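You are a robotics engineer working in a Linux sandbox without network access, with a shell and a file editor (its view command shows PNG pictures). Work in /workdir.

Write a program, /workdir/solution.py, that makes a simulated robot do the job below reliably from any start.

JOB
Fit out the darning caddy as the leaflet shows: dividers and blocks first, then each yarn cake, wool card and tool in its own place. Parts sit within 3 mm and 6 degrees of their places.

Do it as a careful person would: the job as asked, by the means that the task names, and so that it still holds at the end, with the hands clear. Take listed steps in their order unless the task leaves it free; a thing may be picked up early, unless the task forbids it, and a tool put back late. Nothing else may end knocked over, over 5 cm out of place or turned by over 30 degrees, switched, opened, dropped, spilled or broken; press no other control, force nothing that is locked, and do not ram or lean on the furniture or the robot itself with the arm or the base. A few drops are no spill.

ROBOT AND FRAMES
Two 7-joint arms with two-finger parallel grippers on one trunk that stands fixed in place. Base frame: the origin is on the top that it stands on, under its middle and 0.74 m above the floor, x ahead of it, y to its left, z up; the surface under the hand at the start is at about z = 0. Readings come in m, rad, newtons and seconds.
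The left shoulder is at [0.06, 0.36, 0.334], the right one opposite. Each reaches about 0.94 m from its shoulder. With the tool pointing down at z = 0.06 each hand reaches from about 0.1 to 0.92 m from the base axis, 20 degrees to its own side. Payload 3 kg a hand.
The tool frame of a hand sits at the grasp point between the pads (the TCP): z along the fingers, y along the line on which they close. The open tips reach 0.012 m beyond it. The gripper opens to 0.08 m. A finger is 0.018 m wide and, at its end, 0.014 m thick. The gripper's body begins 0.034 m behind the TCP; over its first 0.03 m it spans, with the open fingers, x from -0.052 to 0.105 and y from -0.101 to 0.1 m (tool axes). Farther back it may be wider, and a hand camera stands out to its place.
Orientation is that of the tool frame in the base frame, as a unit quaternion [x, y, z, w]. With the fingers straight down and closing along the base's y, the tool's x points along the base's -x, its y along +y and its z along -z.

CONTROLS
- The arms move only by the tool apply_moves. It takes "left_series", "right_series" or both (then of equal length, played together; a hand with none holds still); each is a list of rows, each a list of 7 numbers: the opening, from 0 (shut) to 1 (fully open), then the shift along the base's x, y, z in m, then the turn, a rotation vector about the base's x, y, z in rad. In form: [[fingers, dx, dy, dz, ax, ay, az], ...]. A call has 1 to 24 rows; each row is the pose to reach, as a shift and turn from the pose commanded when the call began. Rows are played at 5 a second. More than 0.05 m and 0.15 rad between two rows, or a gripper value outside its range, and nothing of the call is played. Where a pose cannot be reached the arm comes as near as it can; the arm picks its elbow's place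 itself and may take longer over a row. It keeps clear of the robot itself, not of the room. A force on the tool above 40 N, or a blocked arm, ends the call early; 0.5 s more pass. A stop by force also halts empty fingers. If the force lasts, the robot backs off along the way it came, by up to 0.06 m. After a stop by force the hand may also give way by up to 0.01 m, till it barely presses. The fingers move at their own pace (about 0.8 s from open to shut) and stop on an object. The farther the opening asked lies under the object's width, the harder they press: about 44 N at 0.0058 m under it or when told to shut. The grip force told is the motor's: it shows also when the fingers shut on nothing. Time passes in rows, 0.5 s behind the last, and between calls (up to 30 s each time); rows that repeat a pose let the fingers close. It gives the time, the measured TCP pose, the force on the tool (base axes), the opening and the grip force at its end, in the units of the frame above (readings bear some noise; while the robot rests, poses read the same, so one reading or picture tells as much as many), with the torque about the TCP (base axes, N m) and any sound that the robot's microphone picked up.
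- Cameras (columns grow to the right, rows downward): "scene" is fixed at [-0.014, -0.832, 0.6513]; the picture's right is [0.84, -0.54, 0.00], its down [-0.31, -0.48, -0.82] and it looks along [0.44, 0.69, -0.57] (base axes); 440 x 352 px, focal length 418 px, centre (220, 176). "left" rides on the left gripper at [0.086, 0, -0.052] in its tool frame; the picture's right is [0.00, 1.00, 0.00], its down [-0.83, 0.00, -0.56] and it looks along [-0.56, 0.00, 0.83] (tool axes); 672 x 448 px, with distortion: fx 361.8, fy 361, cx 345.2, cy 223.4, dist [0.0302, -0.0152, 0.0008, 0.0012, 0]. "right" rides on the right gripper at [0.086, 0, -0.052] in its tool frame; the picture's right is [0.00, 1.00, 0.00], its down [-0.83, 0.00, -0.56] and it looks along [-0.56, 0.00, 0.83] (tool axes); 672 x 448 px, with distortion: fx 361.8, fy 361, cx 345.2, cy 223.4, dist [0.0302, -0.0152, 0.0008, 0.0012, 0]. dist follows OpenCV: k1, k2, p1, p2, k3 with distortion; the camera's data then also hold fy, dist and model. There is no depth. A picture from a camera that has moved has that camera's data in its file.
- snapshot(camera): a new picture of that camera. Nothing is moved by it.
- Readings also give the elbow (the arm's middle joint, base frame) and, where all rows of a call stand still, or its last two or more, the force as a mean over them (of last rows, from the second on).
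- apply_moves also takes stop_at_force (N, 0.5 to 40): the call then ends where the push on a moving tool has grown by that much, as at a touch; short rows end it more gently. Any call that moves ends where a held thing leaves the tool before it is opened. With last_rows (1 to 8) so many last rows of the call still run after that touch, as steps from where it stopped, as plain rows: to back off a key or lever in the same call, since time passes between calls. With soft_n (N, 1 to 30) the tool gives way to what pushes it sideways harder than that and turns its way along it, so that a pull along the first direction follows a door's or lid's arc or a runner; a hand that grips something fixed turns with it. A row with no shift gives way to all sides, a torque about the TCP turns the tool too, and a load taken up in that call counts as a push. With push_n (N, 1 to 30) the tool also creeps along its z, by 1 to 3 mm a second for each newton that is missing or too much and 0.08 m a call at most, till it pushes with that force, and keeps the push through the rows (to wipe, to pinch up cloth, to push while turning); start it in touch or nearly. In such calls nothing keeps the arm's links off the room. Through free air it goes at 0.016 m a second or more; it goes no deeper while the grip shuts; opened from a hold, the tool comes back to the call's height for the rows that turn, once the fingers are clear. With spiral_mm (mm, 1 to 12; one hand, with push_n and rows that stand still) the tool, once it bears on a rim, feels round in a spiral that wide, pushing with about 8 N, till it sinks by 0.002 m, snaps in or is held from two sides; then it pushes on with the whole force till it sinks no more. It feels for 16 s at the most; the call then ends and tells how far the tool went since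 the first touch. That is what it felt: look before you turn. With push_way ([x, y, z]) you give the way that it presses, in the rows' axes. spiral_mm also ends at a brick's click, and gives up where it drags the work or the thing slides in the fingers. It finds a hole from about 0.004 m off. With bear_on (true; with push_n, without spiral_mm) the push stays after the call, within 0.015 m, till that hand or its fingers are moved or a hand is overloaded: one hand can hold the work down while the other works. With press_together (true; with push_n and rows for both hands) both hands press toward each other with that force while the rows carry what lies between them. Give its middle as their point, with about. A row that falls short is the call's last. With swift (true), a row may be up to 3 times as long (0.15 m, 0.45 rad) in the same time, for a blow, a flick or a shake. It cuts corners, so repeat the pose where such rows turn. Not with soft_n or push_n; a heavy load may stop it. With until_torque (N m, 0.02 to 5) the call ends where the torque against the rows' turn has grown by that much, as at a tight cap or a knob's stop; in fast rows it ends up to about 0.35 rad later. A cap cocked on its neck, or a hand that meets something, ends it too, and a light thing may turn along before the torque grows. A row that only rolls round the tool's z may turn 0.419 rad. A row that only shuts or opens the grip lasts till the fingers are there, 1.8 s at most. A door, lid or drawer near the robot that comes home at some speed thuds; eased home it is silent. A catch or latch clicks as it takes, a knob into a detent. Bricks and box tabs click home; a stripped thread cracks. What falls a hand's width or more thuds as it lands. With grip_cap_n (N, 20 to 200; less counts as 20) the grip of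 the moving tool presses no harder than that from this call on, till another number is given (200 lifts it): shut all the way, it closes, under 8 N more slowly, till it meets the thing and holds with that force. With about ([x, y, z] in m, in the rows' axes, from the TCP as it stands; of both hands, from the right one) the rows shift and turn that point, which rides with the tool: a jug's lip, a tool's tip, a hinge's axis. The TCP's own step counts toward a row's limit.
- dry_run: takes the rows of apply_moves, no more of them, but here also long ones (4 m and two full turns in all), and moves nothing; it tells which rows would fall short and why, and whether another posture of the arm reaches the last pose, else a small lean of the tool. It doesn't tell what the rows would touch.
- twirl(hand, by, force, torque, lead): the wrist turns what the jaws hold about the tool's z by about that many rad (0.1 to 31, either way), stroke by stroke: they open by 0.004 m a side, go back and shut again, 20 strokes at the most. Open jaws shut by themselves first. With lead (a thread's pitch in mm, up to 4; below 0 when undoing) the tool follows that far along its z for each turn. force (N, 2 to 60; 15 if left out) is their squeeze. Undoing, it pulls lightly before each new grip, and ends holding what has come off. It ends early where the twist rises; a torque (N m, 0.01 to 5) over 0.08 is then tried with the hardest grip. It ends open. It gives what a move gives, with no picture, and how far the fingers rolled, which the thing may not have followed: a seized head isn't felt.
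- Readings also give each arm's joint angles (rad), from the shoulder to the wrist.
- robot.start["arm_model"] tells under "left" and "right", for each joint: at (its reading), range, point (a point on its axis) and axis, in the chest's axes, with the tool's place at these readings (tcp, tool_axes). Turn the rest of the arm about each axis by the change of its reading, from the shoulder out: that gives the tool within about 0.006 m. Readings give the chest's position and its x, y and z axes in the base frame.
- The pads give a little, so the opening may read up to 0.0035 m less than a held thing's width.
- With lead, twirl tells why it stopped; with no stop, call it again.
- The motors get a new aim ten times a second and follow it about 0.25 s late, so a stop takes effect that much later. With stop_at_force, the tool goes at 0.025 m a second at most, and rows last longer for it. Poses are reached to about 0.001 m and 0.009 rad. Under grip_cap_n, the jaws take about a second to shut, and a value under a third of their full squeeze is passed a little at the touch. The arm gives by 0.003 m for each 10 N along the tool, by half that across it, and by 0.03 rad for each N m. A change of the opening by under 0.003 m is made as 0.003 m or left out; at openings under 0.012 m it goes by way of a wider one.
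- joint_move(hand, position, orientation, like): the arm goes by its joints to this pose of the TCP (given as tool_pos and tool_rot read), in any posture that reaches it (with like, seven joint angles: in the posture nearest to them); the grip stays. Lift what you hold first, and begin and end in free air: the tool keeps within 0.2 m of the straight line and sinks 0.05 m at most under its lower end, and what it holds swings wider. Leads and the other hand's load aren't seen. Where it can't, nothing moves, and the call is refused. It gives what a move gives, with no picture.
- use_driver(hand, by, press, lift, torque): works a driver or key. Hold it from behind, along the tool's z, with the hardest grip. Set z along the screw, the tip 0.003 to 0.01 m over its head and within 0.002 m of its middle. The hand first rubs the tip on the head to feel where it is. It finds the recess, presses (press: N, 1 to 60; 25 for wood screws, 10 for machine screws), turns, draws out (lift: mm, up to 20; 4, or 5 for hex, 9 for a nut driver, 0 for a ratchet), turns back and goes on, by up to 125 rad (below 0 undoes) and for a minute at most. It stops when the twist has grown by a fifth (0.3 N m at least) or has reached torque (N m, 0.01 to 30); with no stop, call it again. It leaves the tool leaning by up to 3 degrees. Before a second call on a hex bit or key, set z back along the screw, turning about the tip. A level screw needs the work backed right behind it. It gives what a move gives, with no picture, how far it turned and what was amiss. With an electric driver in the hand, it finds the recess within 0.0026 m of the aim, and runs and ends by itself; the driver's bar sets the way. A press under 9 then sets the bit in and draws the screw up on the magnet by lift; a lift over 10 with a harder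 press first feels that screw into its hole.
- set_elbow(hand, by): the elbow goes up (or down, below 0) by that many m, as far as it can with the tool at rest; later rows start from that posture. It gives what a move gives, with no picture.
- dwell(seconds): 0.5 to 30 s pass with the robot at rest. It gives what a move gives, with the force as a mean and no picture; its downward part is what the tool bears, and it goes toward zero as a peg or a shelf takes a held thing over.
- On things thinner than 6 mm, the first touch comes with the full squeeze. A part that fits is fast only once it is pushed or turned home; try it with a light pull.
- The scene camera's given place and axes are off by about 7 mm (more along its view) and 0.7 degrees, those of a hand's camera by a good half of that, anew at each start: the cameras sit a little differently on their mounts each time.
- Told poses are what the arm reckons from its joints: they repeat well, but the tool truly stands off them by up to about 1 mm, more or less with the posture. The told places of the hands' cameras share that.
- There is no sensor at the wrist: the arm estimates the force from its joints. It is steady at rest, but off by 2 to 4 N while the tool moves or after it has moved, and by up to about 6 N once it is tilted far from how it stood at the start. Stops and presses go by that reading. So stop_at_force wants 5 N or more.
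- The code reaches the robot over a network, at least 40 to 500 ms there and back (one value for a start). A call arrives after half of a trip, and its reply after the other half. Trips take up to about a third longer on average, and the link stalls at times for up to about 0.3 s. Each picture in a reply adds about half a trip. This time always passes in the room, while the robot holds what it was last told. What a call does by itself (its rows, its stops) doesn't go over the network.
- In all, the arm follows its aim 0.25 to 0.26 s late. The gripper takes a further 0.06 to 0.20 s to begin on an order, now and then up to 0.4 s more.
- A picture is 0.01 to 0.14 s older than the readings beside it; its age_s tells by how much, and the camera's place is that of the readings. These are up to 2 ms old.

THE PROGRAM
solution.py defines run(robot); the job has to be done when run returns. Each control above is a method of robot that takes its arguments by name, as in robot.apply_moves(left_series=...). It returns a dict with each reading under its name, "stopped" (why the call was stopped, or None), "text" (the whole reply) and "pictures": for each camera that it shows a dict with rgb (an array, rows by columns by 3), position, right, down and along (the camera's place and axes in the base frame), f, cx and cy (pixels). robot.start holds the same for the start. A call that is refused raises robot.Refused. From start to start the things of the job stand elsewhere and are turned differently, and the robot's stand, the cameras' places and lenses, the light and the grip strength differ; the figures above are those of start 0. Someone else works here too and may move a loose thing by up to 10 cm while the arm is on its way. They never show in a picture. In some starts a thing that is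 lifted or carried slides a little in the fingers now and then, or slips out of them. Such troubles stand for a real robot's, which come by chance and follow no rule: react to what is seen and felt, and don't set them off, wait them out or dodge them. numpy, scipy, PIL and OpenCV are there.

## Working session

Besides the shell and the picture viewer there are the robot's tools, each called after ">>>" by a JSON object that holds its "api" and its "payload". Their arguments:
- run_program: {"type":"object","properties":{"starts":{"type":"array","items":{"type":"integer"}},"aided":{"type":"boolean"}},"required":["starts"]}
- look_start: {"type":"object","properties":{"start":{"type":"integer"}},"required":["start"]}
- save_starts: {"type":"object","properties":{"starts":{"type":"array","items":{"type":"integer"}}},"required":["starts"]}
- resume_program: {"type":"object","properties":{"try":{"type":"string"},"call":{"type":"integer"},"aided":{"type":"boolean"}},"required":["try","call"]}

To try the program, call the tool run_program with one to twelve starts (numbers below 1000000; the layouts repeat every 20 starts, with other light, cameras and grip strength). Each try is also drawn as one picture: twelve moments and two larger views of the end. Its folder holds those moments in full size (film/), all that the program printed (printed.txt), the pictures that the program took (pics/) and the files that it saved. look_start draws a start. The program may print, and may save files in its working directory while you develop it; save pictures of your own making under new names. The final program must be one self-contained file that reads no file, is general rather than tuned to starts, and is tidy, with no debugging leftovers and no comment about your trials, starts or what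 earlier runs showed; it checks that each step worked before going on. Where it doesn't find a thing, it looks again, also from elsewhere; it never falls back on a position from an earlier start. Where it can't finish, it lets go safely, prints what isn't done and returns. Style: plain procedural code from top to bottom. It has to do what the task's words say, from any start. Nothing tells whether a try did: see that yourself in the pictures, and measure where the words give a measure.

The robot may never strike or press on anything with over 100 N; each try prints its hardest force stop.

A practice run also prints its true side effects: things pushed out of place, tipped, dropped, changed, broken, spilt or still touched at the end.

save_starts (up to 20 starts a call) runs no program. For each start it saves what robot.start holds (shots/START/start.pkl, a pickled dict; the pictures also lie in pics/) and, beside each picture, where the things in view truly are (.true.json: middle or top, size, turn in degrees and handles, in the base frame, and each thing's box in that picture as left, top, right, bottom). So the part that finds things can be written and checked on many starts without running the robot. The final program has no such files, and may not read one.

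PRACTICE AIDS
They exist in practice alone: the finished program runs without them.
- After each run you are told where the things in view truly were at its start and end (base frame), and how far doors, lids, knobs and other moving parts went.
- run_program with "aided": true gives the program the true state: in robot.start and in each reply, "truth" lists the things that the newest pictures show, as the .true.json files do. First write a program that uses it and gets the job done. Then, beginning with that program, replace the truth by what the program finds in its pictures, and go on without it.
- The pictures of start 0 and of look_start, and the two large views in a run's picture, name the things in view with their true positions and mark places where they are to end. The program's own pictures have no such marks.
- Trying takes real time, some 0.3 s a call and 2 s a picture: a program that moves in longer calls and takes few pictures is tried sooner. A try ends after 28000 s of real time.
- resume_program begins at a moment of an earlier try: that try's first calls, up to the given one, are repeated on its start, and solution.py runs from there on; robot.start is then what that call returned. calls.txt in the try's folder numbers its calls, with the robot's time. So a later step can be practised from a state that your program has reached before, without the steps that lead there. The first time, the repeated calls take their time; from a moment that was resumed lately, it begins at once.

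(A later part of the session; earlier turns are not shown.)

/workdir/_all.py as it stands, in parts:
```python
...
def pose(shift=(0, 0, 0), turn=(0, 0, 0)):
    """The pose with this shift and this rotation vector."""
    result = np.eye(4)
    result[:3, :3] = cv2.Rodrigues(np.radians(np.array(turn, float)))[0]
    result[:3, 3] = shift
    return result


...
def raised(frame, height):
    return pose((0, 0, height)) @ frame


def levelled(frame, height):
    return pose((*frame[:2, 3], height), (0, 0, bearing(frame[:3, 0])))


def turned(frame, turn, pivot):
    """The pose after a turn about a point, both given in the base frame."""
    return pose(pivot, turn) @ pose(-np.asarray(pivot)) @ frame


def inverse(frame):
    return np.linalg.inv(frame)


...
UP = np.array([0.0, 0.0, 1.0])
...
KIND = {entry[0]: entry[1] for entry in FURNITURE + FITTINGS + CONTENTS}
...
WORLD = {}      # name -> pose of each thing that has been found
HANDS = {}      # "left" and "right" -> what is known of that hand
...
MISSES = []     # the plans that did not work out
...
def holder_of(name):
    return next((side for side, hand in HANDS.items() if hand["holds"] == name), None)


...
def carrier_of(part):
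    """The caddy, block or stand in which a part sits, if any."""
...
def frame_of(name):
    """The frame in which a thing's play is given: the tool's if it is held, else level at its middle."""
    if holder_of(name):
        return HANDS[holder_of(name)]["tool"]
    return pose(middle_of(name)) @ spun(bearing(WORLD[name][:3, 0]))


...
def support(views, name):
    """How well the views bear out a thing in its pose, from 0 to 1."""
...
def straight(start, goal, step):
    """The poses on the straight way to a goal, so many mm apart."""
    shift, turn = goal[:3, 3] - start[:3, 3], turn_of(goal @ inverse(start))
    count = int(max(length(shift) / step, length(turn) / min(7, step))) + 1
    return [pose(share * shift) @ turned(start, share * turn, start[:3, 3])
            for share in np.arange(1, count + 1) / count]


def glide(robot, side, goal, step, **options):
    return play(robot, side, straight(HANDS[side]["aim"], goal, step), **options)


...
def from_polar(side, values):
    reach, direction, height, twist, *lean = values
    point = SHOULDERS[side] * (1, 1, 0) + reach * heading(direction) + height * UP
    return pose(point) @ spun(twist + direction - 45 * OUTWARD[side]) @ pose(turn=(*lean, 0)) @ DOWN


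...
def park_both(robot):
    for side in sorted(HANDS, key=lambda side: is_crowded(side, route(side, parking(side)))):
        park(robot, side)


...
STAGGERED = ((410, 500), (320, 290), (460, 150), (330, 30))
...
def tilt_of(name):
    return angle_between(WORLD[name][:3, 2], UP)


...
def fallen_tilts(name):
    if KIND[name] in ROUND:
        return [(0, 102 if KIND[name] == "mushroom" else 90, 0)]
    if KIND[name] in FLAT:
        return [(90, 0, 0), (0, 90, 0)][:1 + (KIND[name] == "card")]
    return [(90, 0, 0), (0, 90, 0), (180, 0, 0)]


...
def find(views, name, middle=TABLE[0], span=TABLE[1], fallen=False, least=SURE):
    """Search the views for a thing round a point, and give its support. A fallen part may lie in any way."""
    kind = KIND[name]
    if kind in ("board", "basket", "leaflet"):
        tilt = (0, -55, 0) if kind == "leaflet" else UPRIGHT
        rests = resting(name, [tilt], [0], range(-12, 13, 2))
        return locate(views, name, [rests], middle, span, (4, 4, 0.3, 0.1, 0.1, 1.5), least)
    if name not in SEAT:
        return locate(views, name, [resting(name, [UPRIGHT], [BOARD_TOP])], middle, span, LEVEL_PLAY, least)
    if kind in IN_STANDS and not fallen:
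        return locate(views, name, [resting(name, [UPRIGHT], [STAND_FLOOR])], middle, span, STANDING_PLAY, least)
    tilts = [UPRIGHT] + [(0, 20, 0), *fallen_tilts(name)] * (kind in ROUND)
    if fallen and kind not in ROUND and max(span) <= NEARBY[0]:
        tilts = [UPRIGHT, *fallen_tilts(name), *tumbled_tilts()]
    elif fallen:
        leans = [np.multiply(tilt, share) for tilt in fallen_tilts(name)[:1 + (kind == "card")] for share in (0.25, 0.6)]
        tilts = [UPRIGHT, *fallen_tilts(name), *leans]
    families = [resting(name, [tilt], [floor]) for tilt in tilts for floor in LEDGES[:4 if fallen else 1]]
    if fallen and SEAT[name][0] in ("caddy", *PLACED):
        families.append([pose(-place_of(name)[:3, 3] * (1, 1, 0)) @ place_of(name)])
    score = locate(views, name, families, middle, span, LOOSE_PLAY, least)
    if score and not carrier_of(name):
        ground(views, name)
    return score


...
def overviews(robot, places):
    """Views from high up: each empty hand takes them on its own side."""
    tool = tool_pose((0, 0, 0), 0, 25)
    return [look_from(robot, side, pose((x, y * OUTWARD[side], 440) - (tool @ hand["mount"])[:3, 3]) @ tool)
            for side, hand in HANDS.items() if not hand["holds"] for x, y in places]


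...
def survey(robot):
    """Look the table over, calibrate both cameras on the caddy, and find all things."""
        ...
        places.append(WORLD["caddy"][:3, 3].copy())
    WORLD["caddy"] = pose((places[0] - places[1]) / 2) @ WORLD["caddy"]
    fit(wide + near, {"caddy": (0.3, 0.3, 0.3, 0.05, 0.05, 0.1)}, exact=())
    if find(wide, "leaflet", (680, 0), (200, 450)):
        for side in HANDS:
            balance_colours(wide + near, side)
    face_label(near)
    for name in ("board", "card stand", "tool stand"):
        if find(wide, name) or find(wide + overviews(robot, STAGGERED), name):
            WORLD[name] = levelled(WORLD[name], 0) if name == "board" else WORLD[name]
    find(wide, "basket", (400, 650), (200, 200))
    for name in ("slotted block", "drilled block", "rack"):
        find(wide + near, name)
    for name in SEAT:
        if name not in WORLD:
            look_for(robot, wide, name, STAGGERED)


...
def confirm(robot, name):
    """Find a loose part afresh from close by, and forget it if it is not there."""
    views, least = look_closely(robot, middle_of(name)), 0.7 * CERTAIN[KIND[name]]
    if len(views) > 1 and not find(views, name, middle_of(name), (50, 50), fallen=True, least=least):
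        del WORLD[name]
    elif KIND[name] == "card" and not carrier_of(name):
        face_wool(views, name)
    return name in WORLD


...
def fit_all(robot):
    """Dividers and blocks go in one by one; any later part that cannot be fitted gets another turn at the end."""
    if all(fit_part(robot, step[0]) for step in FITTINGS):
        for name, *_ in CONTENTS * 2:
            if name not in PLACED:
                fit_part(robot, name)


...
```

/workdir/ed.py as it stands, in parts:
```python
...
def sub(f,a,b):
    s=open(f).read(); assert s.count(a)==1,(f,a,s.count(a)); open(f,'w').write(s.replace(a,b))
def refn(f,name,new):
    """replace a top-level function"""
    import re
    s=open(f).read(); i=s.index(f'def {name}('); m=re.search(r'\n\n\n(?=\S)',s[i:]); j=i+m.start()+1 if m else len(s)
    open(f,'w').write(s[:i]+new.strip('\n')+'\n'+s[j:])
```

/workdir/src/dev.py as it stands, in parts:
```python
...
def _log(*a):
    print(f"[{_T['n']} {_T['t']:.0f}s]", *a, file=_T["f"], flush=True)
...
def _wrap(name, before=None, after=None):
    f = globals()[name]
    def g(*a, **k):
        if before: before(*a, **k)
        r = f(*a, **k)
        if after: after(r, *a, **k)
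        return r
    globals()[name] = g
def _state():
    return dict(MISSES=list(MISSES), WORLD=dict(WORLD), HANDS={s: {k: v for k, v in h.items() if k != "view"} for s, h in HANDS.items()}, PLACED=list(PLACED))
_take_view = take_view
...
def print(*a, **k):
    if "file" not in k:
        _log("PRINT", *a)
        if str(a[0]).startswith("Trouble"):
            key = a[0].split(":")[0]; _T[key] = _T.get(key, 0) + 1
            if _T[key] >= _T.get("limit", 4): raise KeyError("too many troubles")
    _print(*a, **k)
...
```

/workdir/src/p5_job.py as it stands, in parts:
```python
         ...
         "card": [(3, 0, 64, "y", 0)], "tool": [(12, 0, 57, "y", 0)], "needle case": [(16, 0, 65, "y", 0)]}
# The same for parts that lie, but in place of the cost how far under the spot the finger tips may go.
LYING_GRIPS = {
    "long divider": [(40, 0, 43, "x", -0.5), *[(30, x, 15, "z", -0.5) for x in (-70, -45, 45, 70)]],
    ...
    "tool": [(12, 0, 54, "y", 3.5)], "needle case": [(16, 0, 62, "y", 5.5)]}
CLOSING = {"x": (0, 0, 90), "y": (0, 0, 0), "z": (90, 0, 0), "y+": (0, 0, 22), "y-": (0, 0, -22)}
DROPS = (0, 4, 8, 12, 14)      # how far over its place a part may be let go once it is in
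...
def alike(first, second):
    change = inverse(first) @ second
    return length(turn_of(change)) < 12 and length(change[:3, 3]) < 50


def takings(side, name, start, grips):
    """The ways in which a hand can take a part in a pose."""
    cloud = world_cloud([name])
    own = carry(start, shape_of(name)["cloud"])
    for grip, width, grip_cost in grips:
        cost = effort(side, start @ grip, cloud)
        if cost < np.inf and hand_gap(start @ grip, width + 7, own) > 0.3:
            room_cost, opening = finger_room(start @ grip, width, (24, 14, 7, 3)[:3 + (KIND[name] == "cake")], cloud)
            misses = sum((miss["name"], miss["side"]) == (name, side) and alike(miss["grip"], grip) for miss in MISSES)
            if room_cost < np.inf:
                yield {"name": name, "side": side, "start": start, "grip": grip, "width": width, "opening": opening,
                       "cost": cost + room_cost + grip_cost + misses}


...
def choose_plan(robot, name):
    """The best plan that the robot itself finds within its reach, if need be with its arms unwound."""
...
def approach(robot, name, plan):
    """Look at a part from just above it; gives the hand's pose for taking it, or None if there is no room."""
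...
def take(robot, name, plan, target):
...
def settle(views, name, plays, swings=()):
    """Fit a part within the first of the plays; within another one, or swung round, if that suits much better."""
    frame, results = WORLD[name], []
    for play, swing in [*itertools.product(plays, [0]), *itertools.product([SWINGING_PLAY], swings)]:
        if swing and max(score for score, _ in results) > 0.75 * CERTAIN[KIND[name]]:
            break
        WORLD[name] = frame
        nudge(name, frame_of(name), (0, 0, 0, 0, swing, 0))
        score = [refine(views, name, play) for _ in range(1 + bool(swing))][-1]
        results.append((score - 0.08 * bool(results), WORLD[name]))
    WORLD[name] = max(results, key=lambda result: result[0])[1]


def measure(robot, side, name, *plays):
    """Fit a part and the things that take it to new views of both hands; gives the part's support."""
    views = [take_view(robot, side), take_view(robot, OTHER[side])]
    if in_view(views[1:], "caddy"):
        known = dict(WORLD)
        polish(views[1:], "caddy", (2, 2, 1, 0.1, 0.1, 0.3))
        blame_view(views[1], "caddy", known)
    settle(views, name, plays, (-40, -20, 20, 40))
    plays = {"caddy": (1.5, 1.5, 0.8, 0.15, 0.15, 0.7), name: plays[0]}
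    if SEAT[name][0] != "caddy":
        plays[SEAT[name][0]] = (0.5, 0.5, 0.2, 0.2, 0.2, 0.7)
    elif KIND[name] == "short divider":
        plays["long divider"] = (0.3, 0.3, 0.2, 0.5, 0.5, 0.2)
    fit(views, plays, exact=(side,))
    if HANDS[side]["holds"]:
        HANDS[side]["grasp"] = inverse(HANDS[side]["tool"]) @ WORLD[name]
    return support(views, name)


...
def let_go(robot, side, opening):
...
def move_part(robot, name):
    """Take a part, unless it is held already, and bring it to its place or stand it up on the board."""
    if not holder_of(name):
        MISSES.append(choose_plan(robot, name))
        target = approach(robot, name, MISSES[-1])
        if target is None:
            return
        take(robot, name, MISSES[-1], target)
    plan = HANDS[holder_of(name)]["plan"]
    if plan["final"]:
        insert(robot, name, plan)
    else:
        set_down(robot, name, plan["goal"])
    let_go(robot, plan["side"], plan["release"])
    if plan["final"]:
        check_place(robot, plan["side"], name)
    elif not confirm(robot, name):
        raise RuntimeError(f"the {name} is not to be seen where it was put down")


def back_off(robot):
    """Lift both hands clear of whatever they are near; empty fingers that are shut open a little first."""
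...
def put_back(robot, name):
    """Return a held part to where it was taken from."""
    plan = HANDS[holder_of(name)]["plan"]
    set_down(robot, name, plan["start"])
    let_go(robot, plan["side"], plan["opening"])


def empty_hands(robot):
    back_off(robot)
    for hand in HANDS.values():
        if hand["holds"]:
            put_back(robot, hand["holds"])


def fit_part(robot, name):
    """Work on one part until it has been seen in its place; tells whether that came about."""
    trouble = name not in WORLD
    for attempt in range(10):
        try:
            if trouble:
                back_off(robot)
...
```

View /workdir/v/a.png

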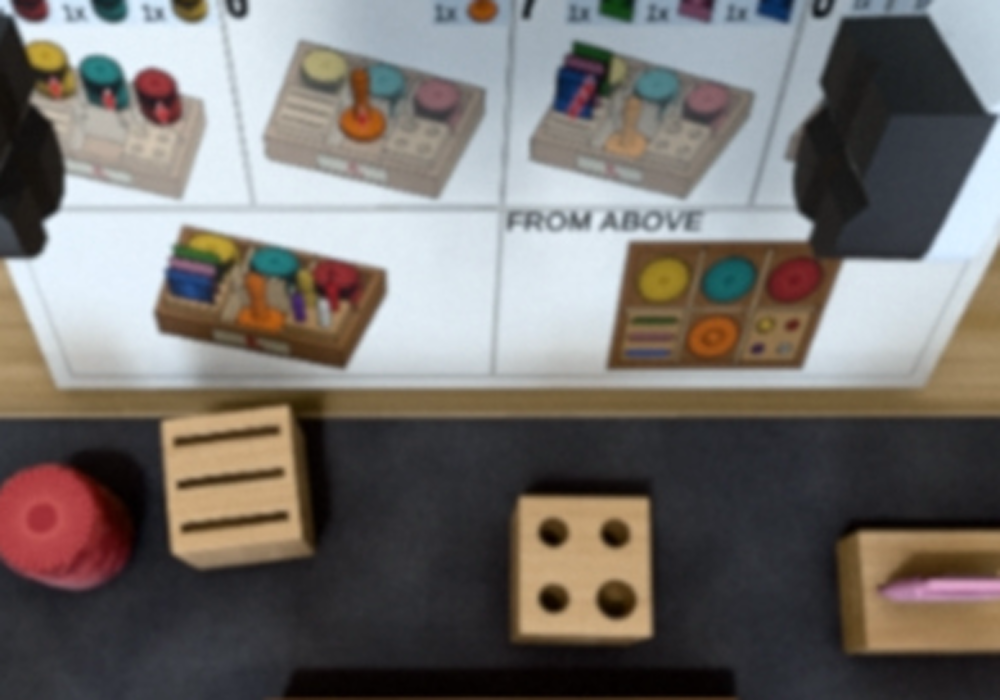

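```bash
cd /workdir && cp -r src src_bak6 && sed -n 30,315p src/p1_shapes.py
```

```text
    return pose((0, 0, height)) @ frame


def levelled(frame, height):
    return pose((*frame[:2, 3], height), (0, 0, bearing(frame[:3, 0])))


def turned(frame, turn, pivot):
    """The pose after a turn about a point, both given in the base frame."""
    return pose(pivot, turn) @ pose(-np.asarray(pivot)) @ frame


def inverse(frame):
    return np.linalg.inv(frame)


def carry(frame, points):
    return np.asarray(points, float) @ frame[:3, :3].T + frame[:3, 3]


def turn_of(frame):
    return Rotation.from_matrix(frame[:3, :3]).as_rotvec(degrees=True)


def length(vector):
    return np.linalg.norm(vector, axis=-1)


def unit(vector):
    return vector / np.maximum(length(vector), 1e-9)[..., None]


def angle_between(first, second):
    return np.degrees(np.arccos(np.clip(unit(first) @ unit(second), -1, 1)))


def bearing(vector):
    return np.degrees(np.arctan2(vector[1], vector[0]))


def heading(angle):
    return np.array([np.cos(np.radians(angle)), np.sin(np.radians(angle)), 0.0])


def wrapped(angle):
    return (angle + 180) % 360 - 180


def spaced(low, high, step):
    """Evenly spread values that keep half a step away from both ends."""
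    count = max(1, int(round((high - low) / step)))
    return low + (np.arange(count) + 0.5) * (high - low) / count


def lattice(*axes):
    return np.stack(np.meshgrid(*axes, indexing="ij"), -1).reshape(-1, len(axes)).astype(float)


# ---------------------------------------------------------------- shapes
# A shape holds samples of its edges and of its skin, and the solids that hide what is behind
# them. An edge sample is a row of: point, direction, the normals of its two faces, the widths
# of these faces, and whether it shows only as an outline.

UP = np.array([0.0, 0.0, 1.0])


def box(x, y, z):
    """The low and high corner of a box; a single number stands for the span from -it to it."""
    return np.array([(-span, span) if np.isscalar(span) else span for span in (x, y, z)], float).T


def within(points, boxes):
    result = np.zeros(len(points), bool)
    for low, high in boxes:
        inside = np.flatnonzero((points[:, 2] > low[2]) & (points[:, 2] < high[2]))
        for axis in (1, 0):
            inside = inside[(points[inside, axis] > low[axis]) & (points[inside, axis] < high[axis])]
        result[inside] = True
    return result


def edge_rows(points, along, normal1, normal2, width1, width2, outline_only):
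    rows = np.empty((len(points), 15))
    rows[:, 0:3], rows[:, 3:6], rows[:, 6:9], rows[:, 9:12] = points, along, normal1, normal2
    rows[:, 12], rows[:, 13], rows[:, 14] = width1, width2, outline_only
    return rows


def box_skin(boxes, step):
    """Points and normals on the faces of boxes."""
    rows = []
    for corners, axis, side in itertools.product(boxes, range(3), (0, 1)):
        points = lattice(*[[corners[side, i]] if i == axis else spaced(*corners[:, i], step)
                           for i in range(3)])
        normals = np.tile(np.eye(3)[axis] * (2 * side - 1), (len(points), 1))
        rows.append(np.hstack([points, normals]))
    return np.vstack(rows)


def sawn_shape(boxes, cuts=(), holes=(), step=3.0):
    """A shape made of boxes, less the cuts, with round holes (x, y, z, radius) in its top."""
    def solid(points):
        return within(points, boxes) & ~within(points, cuts)

    edges = []
    for corners, axis in itertools.product([*boxes, *cuts], range(3)):
        points = lattice(*[spaced(*corners[:, i], step) + 0.01 if i == axis else corners[:, i]
                           for i in range(3)])
        along, first, second = np.roll(np.eye(3), -axis, axis=0)
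        quarters = [(a * first, b * second) for a in (-1, 1) for b in (-1, 1)]
        filled = [solid(points + 0.1 * (a + b)) for a, b in quarters]
        for (a, b), full in zip(quarters, filled):
            found = points[full & (np.sum(filled, axis=0) == 1)]
            widths = [np.cumprod([solid(found + 0.1 * inward + (reach - 0.5) * across)
                                  & ~solid(found - 0.1 * inward + (reach - 0.5) * across)
                                  for reach in range(1, 25)], axis=0).sum(axis=0)
                      for inward, across in ((a, b), (b, a))]
            edges.append(edge_rows(found, along, -a, -b, *widths, False))
    skin = box_skin(boxes, step)
    skin = skin[~solid(skin[:, :3] + 0.1 * skin[:, 3:]) & solid(skin[:, :3] - 0.1 * skin[:, 3:])]
    for x, y, z, radius in holes:
        outward = np.array([heading(angle) for angle in spaced(0, 360, 115 / radius)])
        edges.append(edge_rows((x, y, z) + radius * outward, np.cross(UP, outward), UP, -outward,
                               6, 20, False))
        skin = skin[length(skin[:, :3] - (x, y, z)) > radius]
    solids = [(corners.mean(axis=0), np.ptp(corners, axis=0) / 2, False) for corners in boxes]
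    return finished_shape(np.vstack(edges), skin, solids)


def tub_shape(x, y, height, corner):
    """An open tub with round corners, of which only the straight parts of the rim make clear edges."""
    shape = sawn_shape([box(x, y, (0, height))], step=8)
    edges = shape["edges"]
    straight_parts = np.any(np.abs(edges[:, :2]) < (x - corner, y - corner), axis=1)
    return {**shape, "edges": edges[straight_parts & (edges[:, 2] > height - 1)]}


def lathe_shape(profile, cylinders, step=3.0):
    """A round shape from its profile (radius, z), listed from the foot's middle to the top's."""
    profile = np.array(profile, float)
    runs = np.diff(profile, axis=0)
    slopes = unit(runs)

    def swept(angles, radial, axial):
        return np.array([radial * heading(angle) + axial * UP for angle in angles])

    edges, skin = [], []
    facets = np.arange(0, 360, 7.5)
    for start, run, (dr, dz) in zip(profile, runs, slopes):
        for share in spaced(0, 1, step / length(run)):
            radius, z = start + share * run
            ring = spaced(0, 360, np.degrees(step / max(radius, 2)))
            skin.append(np.hstack([swept(ring, radius, z), swept(ring, dz, -dr)]))
            if abs(dz) > 0.01:
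                edges.append(edge_rows(swept(facets, radius, z), swept(facets, dr, dz),
                                       swept(facets - 3.75, dz, -dr), swept(facets + 3.75, dz, -dr),
                                       20, 20, True))
    for (radius, z), (dr1, dz1), (dr2, dz2) in zip(profile[1:], slopes, slopes[1:]):
        if dr1 * dz2 - dz1 * dr2 > 0.15:
            ring = spaced(0, 360, np.degrees(min(step, radius / 4) / radius))
            edges.append(edge_rows(swept(ring, radius, z), swept(ring + 90, 1, 0),
                                   swept(ring, dz1, -dr1), swept(ring, dz2, -dr2), 20, 20, True))
    solids = [(UP * (low + high) / 2, np.array([radius, radius, (high - low) / 2]), True)
              for radius, low, high in cylinders]
    return finished_shape(np.vstack(edges), np.vstack(skin), solids)


def finished_shape(edges, skin, solids):
    cloud = np.vstack([skin[:, :3], edges[edges[:, 14] == 0, :3]])
    ends = np.array([middle + sign * half for middle, half, _ in solids for sign in (-1, 1)])
    middle = (ends.min(axis=0) + ends.max(axis=0)) / 2
    return {"edges": edges, "skin": skin, "solids": solids, "cloud": cloud, "middle": middle,
            "half": np.ptp(ends, axis=0) / 2}


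# ---------------------------------------------------------------- the kit
# Each shape has its origin in the middle of its foot. The caddy's x points from its label to
# its back; dividers and cards have their faces across y.

BOARD_TOP = 9.0
CADDY_FLOOR, CADDY_RIM, BLOCK_TOP = 8.0, 38.0, 44.0
HOLE_DEPTH, SLOT_DEPTH = 26.0, 20.0
HOLES = {"gold": (14, 13), "red": (14, -13), "purple": (-14, 13), "white": (-14, -13)}
SLOTS = {"green": 19, "pink": 0, "blue": -19}

SHAPES = {
    "board": sawn_shape([box(178.5, 447.5, (0, BOARD_TOP))], step=8),
    "leaflet": sawn_shape([box((0, 323), 210, (-3, 0))], step=8),
    "basket": tub_shape(138, 128.5, 70, 30),
    "caddy": sawn_shape(
        [box(72, 98, (0, CADDY_FLOOR))]
        + [box(x, 98, (CADDY_FLOOR, CADDY_RIM)) for x in ((-72, -62), (62, 72))]
        + [box(62, y, (CADDY_FLOOR, CADDY_RIM)) for y in ((-98, -88), (88, 98))],
        [box(2.6, y, (CADDY_FLOOR, CADDY_RIM)) for y in ((-92, -88), (88, 92))]
        + [box(x, (y - 2.6, y + 2.6), (CADDY_FLOOR, CADDY_RIM))
           for x in ((-66, -62), (62, 66)) for y in (-30, 30)]),
    "rack": sawn_shape([box(52, 55, (0, 16))], [box((x - 2.6, x + 2.6), 55, (4, 16)) for x in (-38, 0, 38)]),
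    "card stand": sawn_shape([box(26, 95, (0, 26))]),
    "tool stand": sawn_shape([box(26, 90, (0, 26))]),
    "long divider": sawn_shape([box(91.5, 2, (0, 30)), box(20, 2, (30, 52))],
                               [box((x - 2.6, x + 2.6), 2, (15, 30)) for x in (-30, 30)], step=2.5),
    "short divider": sawn_shape([box(65.5, 2, (0, 30)), box(12.5, 2, (30, 50))],
                                [box(2.6, 2, (0, 15))], step=2.5),
    "slotted block": sawn_shape([box(29, 27, (0, BLOCK_TOP))],
                                [box((x - 2.25, x + 2.25), 22.8, (BLOCK_TOP - SLOT_DEPTH, BLOCK_TOP))
                                 for x in SLOTS.values()], step=2.5),
    "drilled block": sawn_shape([box(29, 27, (0, BLOCK_TOP))],
                                holes=[(x, y, BLOCK_TOP, 8.55 if colour == "gold" else 6.5)
                                       for colour, (x, y) in HOLES.items()], step=2.5),
    "cake": lathe_shape([(0, 0), (21.5, 0), (24.5, 6), (24.5, 42), (21.5, 48), (0, 48)],
                        [(24.5, 0, 48)]),
    "mushroom": lathe_shape([(0, 0), (10, 0.3), (18, 2.3), (23, 5), (25, 8), (24.5, 10.5), (21.5, 13), (12, 17),
                             (8.2, 23), (7.5, 35), (7.9, 48), (9.6, 68), (9.4, 75), (7, 81.5), (3.5, 84), (0, 84)],
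                            [(20, 0, 4), (25, 4, 13), (8.5, 13, 84)]),
    "card": sawn_shape([box(22, 1.5, (0, 62)), box(20, 3.3, (24, 48))], step=2),
    "tool": lathe_shape([(0, 0), (4.2, 0), (6, 3.5), (6, 56), (5, 62), (3, 66), (0, 66)],
                        [(6, 0, 64), (1.5, 64, 90)], step=2),
    "needle case": lathe_shape([(0, 0), (6.1, 0), (7.9, 3.5), (7.9, 48), (8.2, 50), (8.2, 70),
                                (6.5, 73), (0, 73)], [(8, 0, 73)], step=2),
}
SHAPES["tool"]["cloud"] = np.vstack([SHAPES["tool"]["cloud"], lattice([-1.5, 1.5], [-1.5, 1.5], range(66, 91, 3))])

# The leaflet's steps: name, kind, colour, what takes the part, and its pose in that.
FITTINGS = [
    ("long divider", "long divider", "wood", "caddy", pose((0, 0, CADDY_FLOOR), (0, 0, 90))),
    ("left short divider", "short divider", "wood", "caddy", pose((0, 30, CADDY_FLOOR))),
    ("right short divider", "short divider", "wood", "caddy", pose((0, -30, CADDY_FLOOR))),
    ("slotted block", "slotted block", "wood", "caddy", pose((-32, 60, CADDY_FLOOR))),
    ("drilled block", "drilled block", "wood", "caddy", pose((-32, -60, CADDY_FLOOR))),
]
CONTENTS = [
    *[(f"{colour} cake", "cake", colour, "caddy", pose((32, y, CADDY_FLOOR)))
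      for colour, y in (("teal", 0), ("red", -60), ("yellow", 60))],
    ("mushroom", "mushroom", "orange", "caddy", pose((-32, 0, CADDY_FLOOR))),
    *[(f"{colour} card", "card", colour, "slotted block", pose((x, 0, BLOCK_TOP - SLOT_DEPTH), (0, 0, 90)))
      for colour, x in SLOTS.items()],
    *[(name, kind, colour, "drilled block", pose((*HOLES[colour], BLOCK_TOP - HOLE_DEPTH)))
      for name, kind, colour in (("latch hook", "tool", "white"), ("crochet hook", "tool", "purple"),
                                 ("loom pick", "tool", "red"), ("needle case", "needle case", "gold"))],
]
FURNITURE = [("board", "board", "dark"), ("leaflet", "leaflet", "white"), ("basket", "basket", "canvas"),
             ("caddy", "caddy", "wood"), ("rack", "rack", "wood"), ("card stand", "card stand", "wood"),
             ("tool stand", "tool stand", "wood")]
STANDS = ("rack", "card stand", "tool stand")
ROUND = ("cake", "mushroom", "tool", "needle case")
FLAT = ("long divider", "short divider", "card")
SLIM = ("card", "tool", "needle case")
IN_STANDS = ("long divider", "short divider", *SLIM)
KIND = {entry[0]: entry[1] for entry in FURNITURE + FITTINGS + CONTENTS}
COLOUR = {entry[0]: entry[2] for entry in FURNITURE + FITTINGS + CONTENTS}
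SEAT = {step[0]: step[3:] for step in FITTINGS + CONTENTS}

WORLD = {}      # name -> pose of each thing that has been found
HANDS = {}      # "left" and "right" -> what is known of that hand
PLACED = []     # the parts that have been seen in their places
MISSES = []     # the plans that did not work out


def shape_of(name):
    return SHAPES[KIND[name]]


def middle_of(name):
    return carry(WORLD[name], shape_of(name)["middle"])


def homes_of(name):
    """The stands in which a part may wait."""
    return [home for home in STANDS
            if KIND[name] in IN_STANDS and home in WORLD and (home == "rack") == ("divider" in name)]


def holder_of(name):
    return next((side for side, hand in HANDS.items() if hand["holds"] == name), None)


def hand_boxes(opening):
    """Fingers, body, camera and wrist in the tool frame."""
    boxes = [box(19, 101, (-60, -34)), box(32, 101, (-105, -60)), box((-53, -19), 16, (-88, -42)),
             box((62, 106), 18, (-76, -34)), box((19, 80), 8, (-102, -60)), box(58, 58, (-270, -105))]
    for side in (-1, 1):
        for x, y, z in ((9, (0, 14), (-6, 12)), (10, (7, 19), (-14, -6)), (11, (11, 25), (-34, -14))):
            boxes.append(box(x, sorted(side * (opening / 2 + np.array(y))), z))
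    return boxes
```

```bash
cd /workdir && cat src/p3_motion.py; cat ed.py; awk 'length>120{print FILENAME": "FNR": "length}' src/p*.py
```

```text
# ---------------------------------------------------------------- driving the arms

SHOULDERS = {"left": np.array([60.0, 360, 334]), "right": np.array([60.0, -360, 334])}
OUTWARD = {"left": 1, "right": -1}
OTHER = {"left": "right", "right": "left"}
FULL_OPENING = 80.0
WRIST_ROOM = 65.0
SHOULDER_RADIUS = 75.0
WALL_GAP = 22.0      # from the leaflet's top edge to the wall; only a hand may go into that
PARKED_JOINTS = [-0.4, -0.5, -0.35, 2.5, -0.2, 1.1, -0.3]
DOWN = pose(turn=(0, 180, 0))


def tool_pose(point, yaw, pitch=0):
    """Fingers down; at yaw 0 the camera is on the robot's side, and a pitch makes it look more steeply."""
    return pose(point) @ spun(yaw) @ pose(turn=(0, pitch, 0)) @ DOWN


def note(reply):
    """Take over the readings of a reply; what a hand holds moves with it."""
    for side, hand in HANDS.items():
        hand["tool"] = pose(1000 * np.array(reply[f"{side}_tool_pos"]))
        hand["tool"][:3, :3] = Rotation.from_quat(reply[f"{side}_tool_rot"]).as_matrix()
        hand["opening"] = 1000 * reply[f"{side}_opening"]
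        hand["force"] = np.array(reply[f"{side}_force"])
        hand["joints"] = reply[f"{side}_joint angles"]
        hand["elbow"] = 1000 * np.array(reply[f"{side}_elbow"])
        if hand["holds"]:
            WORLD[hand["holds"]] = hand["tool"] @ hand["grasp"]
    return reply


def check_loads():
    for hand in HANDS.values():
        if hand["holds"] and hand["opening"] < 0.4 * hand["width"]:
            name, hand["holds"] = hand["holds"], None
            raise RuntimeError(f"the {name} slipped out of the fingers")


def rows_for(side, poses):
    """Poses as rows of a call. Each turn carries on from the one before, also past half a circle."""
    aim, fingers = HANDS[side]["aim"], HANDS[side]["fingers"] / FULL_OPENING
    rows, last = [], np.zeros(3)
    for frame in poses:
        turn = turn_of(frame @ inverse(aim))
        last = min(turn, turn - 360 * unit(turn), key=lambda option: length(option - last))
        rows.append([float(value) for value in (fingers, *(frame[:3, 3] - aim[:3, 3]) / 1000, *np.radians(last))])
    return rows


def play(robot, side, poses, **options):
    """Lead a hand through poses; tells whether it got through, without a touch and within its reach."""
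    hand, through = HANDS[side], True
    for first in range(0, len(poses), 22):
        batch = poses[first:first + 22]
        reply = note(robot.apply_moves(**{f"{side}_series": rows_for(side, batch)}, **options))
        through = not reply["stopped"] and "out of reach" not in reply["text"]
        hand["aim"] = batch[-1] if through else hand["tool"]
        check_loads()
        if reply["stopped"] and "stop_at_force" not in options:
            rest(robot)
            raise RuntimeError(f"the {side} hand was stopped: {reply['stopped']}")
        if not through:
            break
    return through


def straight(start, goal, step):
    """The poses on the straight way to a goal, so many mm apart."""
    shift, turn = goal[:3, 3] - start[:3, 3], turn_of(goal @ inverse(start))
    count = int(max(length(shift) / step, length(turn) / min(7, step))) + 1
    return [pose(share * shift) @ turned(start, share * turn, start[:3, 3])
            for share in np.arange(1, count + 1) / count]


def glide(robot, side, goal, step, **options):
    return play(robot, side, straight(HANDS[side]["aim"], goal, step), **options)


def rest(robot, seconds=1.0):
    note(robot.dwell(seconds=seconds))
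    check_loads()


def set_fingers(robot, side, opening, **options):
    HANDS[side]["fingers"] = float(np.clip(opening, 0, FULL_OPENING))
    play(robot, side, [HANDS[side]["aim"]] * 2, **options)


def shift_hand(robot, side, motion):
    """Make a small, exact move. The joints stick, so the hand hops up and comes down to its new aim."""
    aim = motion @ HANDS[side]["aim"]
    hop = [pose(share * np.array([1.5, 1.5, 5])) @ turned(aim, share * UP, aim[:3, 3]) for share in (1, 0.6, 0.3, 0.1, 0)]
    play(robot, side, straight(HANDS[side]["aim"], hop[0], 20) + hop)
    rest(robot, 0.6)


def take_view(robot, side):
    """A new view. A camera that has stayed where it was keeps the error that has been found for it."""
    view, last = make_view(side, robot.snapshot(camera=side)["pictures"][side]), HANDS[side].get("view")
    if last and np.allclose(view["told"], last["told"], rtol=0, atol=(0.003, 0.003, 0.003, 0.5)):
        view["error"] = last["error"]
    HANDS[side]["view"] = view
    return view


# ---------------------------------------------------------------- keeping clear

def polar(side, tool):
    """A tool pose as the shoulder has it: reach, direction, height, twist of the wrist, and two leans."""
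    offset, upright = tool[:3, 3] - SHOULDERS[side], tool @ inverse(DOWN)
    quaternion = Rotation.from_matrix(upright[:3, :3]).as_quat()
    yaw = 2 * np.degrees(np.arctan2(quaternion[2], quaternion[3]))
    twist = wrapped(yaw - bearing(offset) + 45 * OUTWARD[side])
    return np.array([length(offset[:2]), bearing(offset), tool[2, 3], twist, *turn_of(spun(-yaw) @ upright)[:2]])


def from_polar(side, values):
    reach, direction, height, twist, *lean = values
    point = SHOULDERS[side] * (1, 1, 0) + reach * heading(direction) + height * UP
    return pose(point) @ spun(twist + direction - 45 * OUTWARD[side]) @ pose(turn=(*lean, 0)) @ DOWN


def wrist_of(side, tool):
    """The wrist lies behind the hand and off its axis, on the side that faces the shoulder's foot."""
    flange = tool[:3, 3] - 207 * tool[:3, 2]
    back = (SHOULDERS[side] - flange) * (1, 1, 0)
    return flange + 88 * unit(back - (back @ tool[:3, 2]) * tool[:3, 2])


def strain(side, tool):
    """0 for a pose that comes easily to an arm, 1 for one at the end of its range."""
    arm = wrist_of(side, tool) - SHOULDERS[side]
    bend = angle_between(tool[:3, 2], unit(arm) - 0.6 * UP)
    return max(0, (290 - length(arm[:2])) / 90, (length(arm) - 640) / 65,
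               (abs(polar(side, tool)[3]) - 110) / 45, (bend - 95) / 30)


def reachable(robot, side, poses):
    """Ask the robot whether the arm can follow these poses."""
    picks = np.unique(np.linspace(0, len(poses) - 1, 24).round().astype(int))
    reply = robot.dry_run(**{f"{side}_series": rows_for(side, [poses[index] for index in picks])})
    return f"{side} hand would fall short" not in reply


def world_cloud(without=()):
    """Points on all things, and on the sides of the prop under the leaflet."""
    clouds = [carry(frame, shape_of(name)["cloud"]) for name, frame in WORLD.items() if name not in ("board", *without)]
    if "leaflet" in WORLD:
        rims = carry(WORLD["leaflet"], lattice(range(0, 323, 8), (-210, 210), [0]))
        clouds += [rims * (1, 1, share) for share in np.linspace(0, 1, 25)]
    return np.vstack([np.zeros((0, 3))] + clouds)


def wall():
    """How far ahead the arms may go: to the leaflet's top edge, which stands near the wall."""
    return carry(WORLD["leaflet"], (323, 0, 0))[0] if "leaflet" in WORLD else 715.0


def floor_under(points):
    if "board" not in WORLD:
        return np.full(points.shape[:-1], BOARD_TOP)
    local = carry(inverse(WORLD["board"]), points)[..., :2]
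    return BOARD_TOP * np.all(np.abs(local) < SHAPES["board"]["half"][:2] + 3, axis=-1)


def hand_corners(tool, opening):
    return carry(tool, np.array(hand_boxes(opening))[:, lattice(*[(0, 1)] * 3).astype(int), (0, 1, 2)])


def hand_gap(tool, opening, cloud, most=20):
    """The least distance from a hand to the table, the wall and a cloud of points, up to a limit."""
    corners = hand_corners(tool, opening)
    gap = min(most, np.min(corners[..., 2] - floor_under(corners)), wall() + WALL_GAP - corners[..., 0].max())
    spans = np.stack([corners.min(axis=1) - most, corners.max(axis=1) + most], axis=1)
    cloud = cloud[within(cloud, [(spans.min(axis=(0, 1)), spans.max(axis=(0, 1)))])]
    for (low, high), span in zip(hand_boxes(opening), spans):
        near = carry(inverse(tool), cloud[within(cloud, [span])])
        beyond = np.maximum(low - near, near - high)
        gap = np.min(length(np.maximum(beyond, 0)) + np.minimum(beyond.max(axis=1), 0), initial=gap)
    return gap


def wrist_balls(side, tool):
    """Centres of balls that cover the wrist joint and the forearm's end."""
    wrist = wrist_of(side, tool)
    return wrist + np.outer((-75, 0, 75), unit(np.cross(tool[:3, 2], wrist - tool[:3, 3])))


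def wrist_is_clear(side, tool, cloud):
    balls = wrist_balls(side, tool)
    near = cloud[within(cloud, [(balls.min(axis=0) - WRIST_ROOM, balls.max(axis=0) + WRIST_ROOM)])]
    gaps = [*length(near[:, None] - balls).ravel(), *(balls[:, 2] - BOARD_TOP), *(wall() - balls[:, 0]),
            *(length((balls - SHOULDERS[OTHER[side]])[:, :2]) - SHOULDER_RADIUS)]
    return min(gaps) > WRIST_ROOM


def is_free(side, tool, cloud):
    return hand_gap(tool, FULL_OPENING, cloud) > 15 and wrist_is_clear(side, tool, cloud)


def arm_balls(side, tool, elbow=None):
    """Centres of balls, 45 mm in radius, that cover a hand and its forearm."""
    wrist = wrist_of(side, tool)
    elbow = (wrist + SHOULDERS[side]) / 2 + 220 * UP if elbow is None else elbow
    hand = [(0, y, z) for y in (-70, -25, 25, 70) for z in (-75, -15 - abs(y) / 2)]
    hand += [(70, 0, -60), *[(x, y, z) for x in (-20, 20) for y in (-20, 20) for z in (-130, -185, -240)]]
    forearm = np.linspace(wrist, elbow, 8)[:, None] + 22 * lattice((-1, 1), (-1, 1), (0,))
    return np.vstack([carry(tool, hand), forearm.reshape(-1, 3)])


def arms_gap(side, tool):
    other = HANDS[OTHER[side]]
    return length(arm_balls(side, tool)[:, None] - arm_balls(OTHER[side], other["tool"], other["elbow"])).min() - 90


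def route(side, goal):
    """The lowest way that keeps hand and load clear of things: up, round the shoulder, and down."""
    hand = HANDS[side]
    start, cloud = hand["aim"], world_cloud([hand["holds"]])
    first, last = polar(side, start), polar(side, goal)
    change = np.abs(last - first)
    count = int(max(length(np.array([change[0], change[2], np.radians(change[1]) * max(first[0], last[0])])) / 35,
                    (change[1] + change[3] + length(change[4:])) / 7)) + 1
    opening = max(hand["opening"], hand["fingers"])

    def clear(tool):
        back = pose((-20, 0, 0)) if foremost(tool) > wall() - 20 else np.eye(4)
        return (hand_gap(back @ tool, opening, cloud) > 14 and wrist_is_clear(side, back @ tool, cloud)
                and not (hand["holds"] and part_gap(hand["holds"], tool @ hand["grasp"]) < 18))

    def foremost(tool):
        return max(hand_corners(tool, opening)[..., 0].max(), wrist_balls(side, tool)[:, 0].max() + WRIST_ROOM)

    values = np.linspace(first, last, count + 1)
    for row in values[1:-1]:
        while foremost(from_polar(side, row)) > wall() - 15:
            row[0] -= 5
    hanging = carry(hand["grasp"], shape_of(hand["holds"])["cloud"])[:, 2].max() if hand["holds"] else 12
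    height = max(min(first[2], last[2]), 320 * ("leaflet" not in WORLD), (100 + hanging) * (count > 2))
    for index in range(count + 1):
        while height < 440 and not clear(raised(from_polar(side, values[index]), max(0, height - values[index, 2]))):
            height += 8
    values[:, 2] = np.maximum(values[:, 2], height)
    across = [from_polar(side, row) for row in values]
    return [*straight(start, across[0], 25), *[step for pair in zip(across, across[1:]) for step in straight(*pair, 45)],
            *straight(across[-1], goal, 25)]


def parking(side):
    return tool_pose((340, 640 * OUTWARD[side], 350), 20 * OUTWARD[side])


def is_wound(side):
    """Whether the first and third joints have turned far against each other, which cuts down the arm's reach."""
    return not -2 < HANDS[side]["joints"][0] - HANDS[side]["joints"][2] < 2.6


def park(robot, side):
    """Take a hand out of the way, and unwind its arm there."""
    goal = parking(side)
    if not play(robot, side, route(side, goal)):
        raise RuntimeError(f"the {side} hand cannot get out of the way")
    if abs(HANDS[side]["joints"][0] - PARKED_JOINTS[0]) > 0.4:
        note(robot.joint_move(hand=side, position=(goal[:3, 3] / 1000).tolist(), like=PARKED_JOINTS,
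                              orientation=Rotation.from_matrix(goal[:3, :3]).as_quat().tolist()))
        check_loads()


def is_crowded(side, way):
    return min(arms_gap(side, tool) for tool in way) < min(25, arms_gap(side, way[0]) - 3)


def park_both(robot):
    for side in sorted(HANDS, key=lambda side: is_crowded(side, route(side, parking(side)))):
        park(robot, side)


def make_way(robot, side, way):
    """Park the other hand if it stands too near to the way that a hand is to take."""
    other = OTHER[side]
    if is_crowded(side, way):
        if is_crowded(other, route(other, parking(other))):
            park_both(robot)
        else:
            park(robot, other)


def travel(robot, side, goal):
    """Bring a hand to a pose in free air."""
    make_way(robot, side, route(side, goal))
    if not play(robot, side, route(side, goal)):
        park_both(robot)
        if not play(robot, side, route(side, goal)):
            raise RuntimeError(f"the {side} hand cannot get to where it is needed")


def viewpoints(side, point, distance, pitches):
    """Tool poses from which a hand's camera has a point in the free part of its picture."""
    for yaw, pitch in itertools.product(range(0, 360, 15), pitches):
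        tool = tool_pose((0, 0, 0), yaw, pitch)
        camera = tool @ HANDS[side]["mount"]
        yield pose(point - carry(camera, (0, -0.08 * distance, distance))) @ tool


def look_from(robot, side, tool):
    travel(robot, side, tool)
    rest(robot)
    return take_view(robot, side)
p1,p2,p3,p4,p5=['/workdir/src/'+n for n in('p1_shapes.py','p2_vision.py','p3_motion.py','p4_survey.py','p5_job.py')]
dev='/workdir/src/dev.py'
def sub(f,a,b):
    s=open(f).read(); assert s.count(a)==1,(f,a,s.count(a)); open(f,'w').write(s.replace(a,b))
def refn(f,name,new):
    """replace a top-level function"""
    import re
    s=open(f).read(); i=s.index(f'def {name}('); m=re.search(r'\n\n\n(?=\S)',s[i:]); j=i+m.start()+1 if m else len(s)
    open(f,'w').write(s[:i]+new.strip('\n')+'\n'+s[j:])
src/p3_motion.py: 95: 122
src/p3_motion.py: 248: 121
src/p4_survey.py: 81: 121
```

```bash
cd /workdir && cat > e1.py <<'E'
from ed import *
import re
sub(p1,'SLOTS = {"green": 19, "pink": 0, "blue": -19}','SLOTS = {"blue": -19, "pink": 0, "green": 19}')
sub(p1,"# The leaflet's steps: name, kind, colour, what takes the part, and its pose in that.","# The parts in the order of the leaflet's steps: name, kind, colour, what takes the part, and its pose in that.")
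sub(p1,'MISSES = []     # the plans that did not work out','TRIED = []      # the plans that have been tried')
sub(p1,'''                                 ("loom pick", "tool", "red"), ("needle case", "needle case", "gold"))],
]
''','''                                 ("loom pick", "tool", "red"), ("needle case", "needle case", "gold"))],
]

''')
s=open(p5).read()
s=s.replace('misses = sum((miss["name"], miss["side"]) == (name, side) and alike(miss["grip"], grip) for miss in MISSES)','tries = sum((plan["name"], plan["side"]) == (name, side) and alike(plan["grip"], grip) for plan in TRIED)').replace('grip_cost + misses','grip_cost + tries')
s=s.replace('''        MISSES.append(choose_plan(robot, name))
        target = approach(robot, name, MISSES[-1])
        if target is None:
            return
        take(robot, name, MISSES[-1], target)
''','''        plan = choose_plan(robot, name)
        TRIED.append(plan)
        target = approach(robot, name, plan)
        if target is None:
            return
        take(robot, name, plan, target)
''').replace('MISSES','TRIED')
open(p5,'w').write(s)
for f in (dev,):
    s=open(f).read().replace('MISSES=list(MISSES)','MISSES=list(TRIED)');open(f,'w').write(s)
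sub(p3,'''    hop = [pose(share * np.array([1.5, 1.5, 5])) @ turned(aim, share * UP, aim[:3, 3]) for share in (1, 0.6, 0.3, 0.1, 0)]
''','''    hop = [pose(share * np.array([1.5, 1.5, 5])) @ turned(aim, share * UP, aim[:3, 3])
           for share in (1, 0.6, 0.3, 0.1, 0)]
''')
sub(p3,'''    across = [from_polar(side, row) for row in values]
    return [*straight(start, across[0], 25), *[step for pair in zip(across, across[1:]) for step in straight(*pair, 45)],
            *straight(across[-1], goal, 25)]
''','''    stops = [from_polar(side, row) for row in values]
    across = [step for pair in zip(stops, stops[1:]) for step in straight(*pair, 45)]
    return straight(start, stops[0], 25) + across + straight(stops[-1], goal, 25)
''')
sub(p4,'''        leans = [np.multiply(tilt, share) for tilt in fallen_tilts(name)[:1 + (kind == "card")] for share in (0.25, 0.6)]
''','''        leans = [np.multiply(tilt, share)
                 for tilt in fallen_tilts(name)[:1 + (kind == "card")] for share in (0.25, 0.6)]
''')
sub(p4,'''        if find(wide, name) or find(wide + overviews(robot, STAGGERED), name):
            WORLD[name] = levelled(WORLD[name], 0) if name == "board" else WORLD[name]
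''','''        if not find(wide, name):
            find(wide + overviews(robot, STAGGERED), name)
    if "board" in WORLD:
        WORLD["board"] = levelled(WORLD["board"], 0)
''')
sub(p4,'''elif KIND[name] == "card" and not carrier_of(name):''','''elif KIND[name] == "card" and tilt_of(name) > 12:''')
sub(p5,'''# The same for parts that lie, but in place of the cost how far under the spot the finger tips may go.
''','''# The same for parts that lie; here the last figure tells how far under the spot the finger tips may go.
''')
sub(p5,'''CLOSING = {''','''# The turn of a grip for each of these axes.
CLOSING = {''')
sub(p5,'''        results.append((score - 0.08 * bool(results), WORLD[name]))''','''        results.append((score - (0.15 if swing else 0.08 if results else 0), WORLD[name]))''')
sub(p5,'''    settle(views, name, plays, (-40, -20, 20, 40))
''','''    settle(views, name, plays, (-40, -20, 20, 40) if holder_of(name) else ())
''')
sub(p5,'''    if HANDS[side]["holds"]:
        HANDS[side]["grasp"] = inverse(HANDS[side]["tool"]) @ WORLD[name]
    return support(views, name)
''','''    if holder_of(name):
        HANDS[side]["grasp"] = inverse(HANDS[side]["tool"]) @ WORLD[name]
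    return max(support(views, name), support(views[:1], name))
''')
refn(p5,'empty_hands','''
def empty_hands(robot):
    """Put back what a hand still holds; where that fails, the hand lowers it till it touches and lets go there."""
    for side, hand in HANDS.items():
        try:
            back_off(robot)
            if hand["holds"]:
                put_back(robot, hand["holds"])
        except (RuntimeError, robot.Refused):
            if hand["holds"]:
                glide(robot, side, raised(hand["aim"], -hand["aim"][2, 3]), 4, stop_at_force=6)
                let_go(robot, side, hand["plan"]["opening"])
''')
open(p5,'a').write('')
E
python3 e1.py && grep -n MISSES *.py src/*.py | grep -v "^_all\|^solution\|^e1" | cut -c1-200; cat build.py; tail -42 src/p5_job.py
```

```text
src/dev.py:31:    return dict(MISSES=list(TRIED), WORLD=dict(WORLD), HANDS={s: {k: v for k, v in h.items() if k != "view"} for s, h in HANDS.items()}, PLACED=list(PLACED))
import glob,sys,base64,zlib
src=''.join(open(f).read() for f in sorted(glob.glob('/workdir/src/p[0-9]_*.py')))
if len(sys.argv)<2 or sys.argv[1]!='final':
    src+=open('/workdir/src/dev.py').read()
    for extra in sys.argv[1:]:
        if extra.endswith('.pkl'):
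            b=base64.b64encode(zlib.compress(open(extra,'rb').read())).decode()
            src+=f"""
import base64 as _b, zlib as _z
def survey(robot):
    s = _pk.loads(_z.decompress(_b.b64decode("{b}")))
    WORLD.update(s["WORLD"]); HANDS.update(s["HANDS"]); PLACED[:] = s["PLACED"]
_RI = _Robot.__init__
def _init(s, r):
    _RI(s, r); s.start = dict(r.dwell(seconds=0.5)); s.start["pictures"] = dict.fromkeys(OTHER, dict(position=[0,0,0], right=[1,0,0], down=[0,1,0], along=[0,0,1]))
    _T["n"] = {int(extra.split('_')[-1][:-4])+1}
_Robot.__init__ = _init
_fp = fit_part
def fit_part(robot, name): return name in PLACED or _fp(robot, name)
"""
        else: src+=open(extra).read()
compile(src,'solution.py','exec')
open('/workdir/solution.py','w').write(src);print(len(src.split('\n')),'lines')
                if holder_of(name) and attempt % 3 == 0:
                    put_back(robot, name)
                if not look_again(robot, name):
                    raise RuntimeError(f"the {name} is not to be found")
                if not holder_of(name):
                    tick_off(name)
            trouble = False
            if name not in PLACED:
                move_part(robot, name)
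        except (RuntimeError, robot.Refused) as error:
            print(f"Trouble with the {name}: {error}.")
            trouble = True
        if name in PLACED:
            return True
    empty_hands(robot)
    return False


def fit_all(robot):
    """Dividers and blocks go in one by one; any later part that cannot be fitted gets another turn at the end."""
    if all(fit_part(robot, step[0]) for step in FITTINGS):
        for name, *_ in CONTENTS * 2:
            if name not in PLACED:
                fit_part(robot, name)


def run(robot):
    for state in (WORLD, PLACED, TRIED):
        state.clear()
    HANDS.update({side: {"holds": None, "fix": np.eye(4), "gains": np.ones(3)} for side in OTHER})
    note(robot.start)
    for side, hand in HANDS.items():
        hand.update(aim=hand["tool"], fingers=FULL_OPENING,
                    mount=inverse(hand["tool"]) @ told_camera(robot.start["pictures"][side]))
    try:
        survey(robot)
        fit_all(robot)
        park_both(robot)
    except (RuntimeError, robot.Refused) as error:
        print(f"Stopped: {error}.")
    missing = [name for name in SEAT if name not in PLACED]
    print(f"Not done: {', '.join(missing)}." if missing else "All parts are in their places.")
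```

```bash
cd /workdir && cat > e2.py <<'E'
from ed import *
sub(p5,'''    """Dividers and blocks go in one by one; any later part that cannot be fitted gets another turn at the end."""
''','''    """Dividers and blocks go in one by one; any later part that cannot be fitted gets another turn at the end."""
    survey(robot)
''')
sub(p5,'''    try:
        survey(robot)
        fit_all(robot)
        park_both(robot)
    except (RuntimeError, robot.Refused) as error:
        print(f"Stopped: {error}.")
''','''    for stage in (fit_all, empty_hands, park_both):
        try:
            stage(robot)
        except Exception as error:
            print(f"Stopped: {error}.")
''')
sub(dev,'''        _log("PRINT", *a)
''','''        _log("PRINT", *a)
        if str(a[0]).startswith("Stopped"): _log(_tb.format_exc())
''')
E
python3 e2.py && python3 build.py && awk 'length>120{print FILENAME": "FNR": "length}' src/p*.py; python3 -m pyflakes _all.py 2>/dev/null | head; python3 - <<'E'
import re,glob
s=''.join(open(f).read() for f in sorted(glob.glob('/workdir/src/p[0-9]_*.py')))
for n in re.findall(r'^def (\w+)',s,re.M)+re.findall(r'^([A-Z_]+) =',s,re.M):
    if len(re.findall(r'\b'+n+r'\b',s))<2: print('unused',n)
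for k in ('force','elbow','joints'): print(k,len(re.findall('"'+k+'"',s)))
E
```

```text
2216 lines
force 1
elbow 2
joints 4
```

```bash
cd /workdir && python3 - <<'E'
from ed import *
sub(p3,'''        hand["force"] = np.array(reply[f"{side}_force"])
''','')
open(dev,'a').write('''_wrap("note", after=lambda r, reply: [h.update(force=np.array(reply[s + "_force"])) for s, h in HANDS.items()])
''')
E
python3 build.py; cat fin.py; ls runs/048_start186
```

```text
2216 lines
"""top-down rectified crops of the finished caddy, from the last views of runs"""
import sys
from lib import *
ims=[]
for run in sys.argv[1:]:
    V,M=stream(run); setstate(M[-1] if isinstance(M,list) else M[max(M)])
    ids=sorted(V) if isinstance(V,dict) else range(len(V))
    best=None
    for i in list(ids)[-4:]:
        v=unpack(V[i]); n=sum(len(seen_skin(v,p)) for p in SEAT if 'card' in p or 'cake' in p)
        if best is None or n>best[0]: best=(n,v)
    v=best[1]
    g=lattice(np.arange(100,-100,-0.7),np.arange(120,-120,-0.7),[55]); px=project(v,carry(WORLD['caddy'],g))[0].reshape(286,343,2)
    im=sample(v['rgb'],px).clip(0,255); im=(255*(im/max(im.max(),1))**0.7).astype(np.uint8).copy()
    cv2.putText(im,run,(4,14),0,0.5,(255,255,255),1); ims.append(im)
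while len(ims)%4: ims.append(ims[0]*0)
cv2.imwrite('v/a.png',np.vstack([np.hstack(ims[i:i+4]) for i in range(0,len(ims),4)])[...,::-1])
calls.txt
film
film.png
pics
printed.txt
solution.py
state_120.pkl
state_158.pkl
state_195.pkl
state_236.pkl
state_276.pkl
state_318.pkl
state_356.pkl
state_394.pkl
state_435.pkl
state_473.pkl
state_515.pkl
state_560.pkl
state_603.pkl
state_653.pkl
state_700.pkl
state_84.pkl
trace.txt
views.pkl
```

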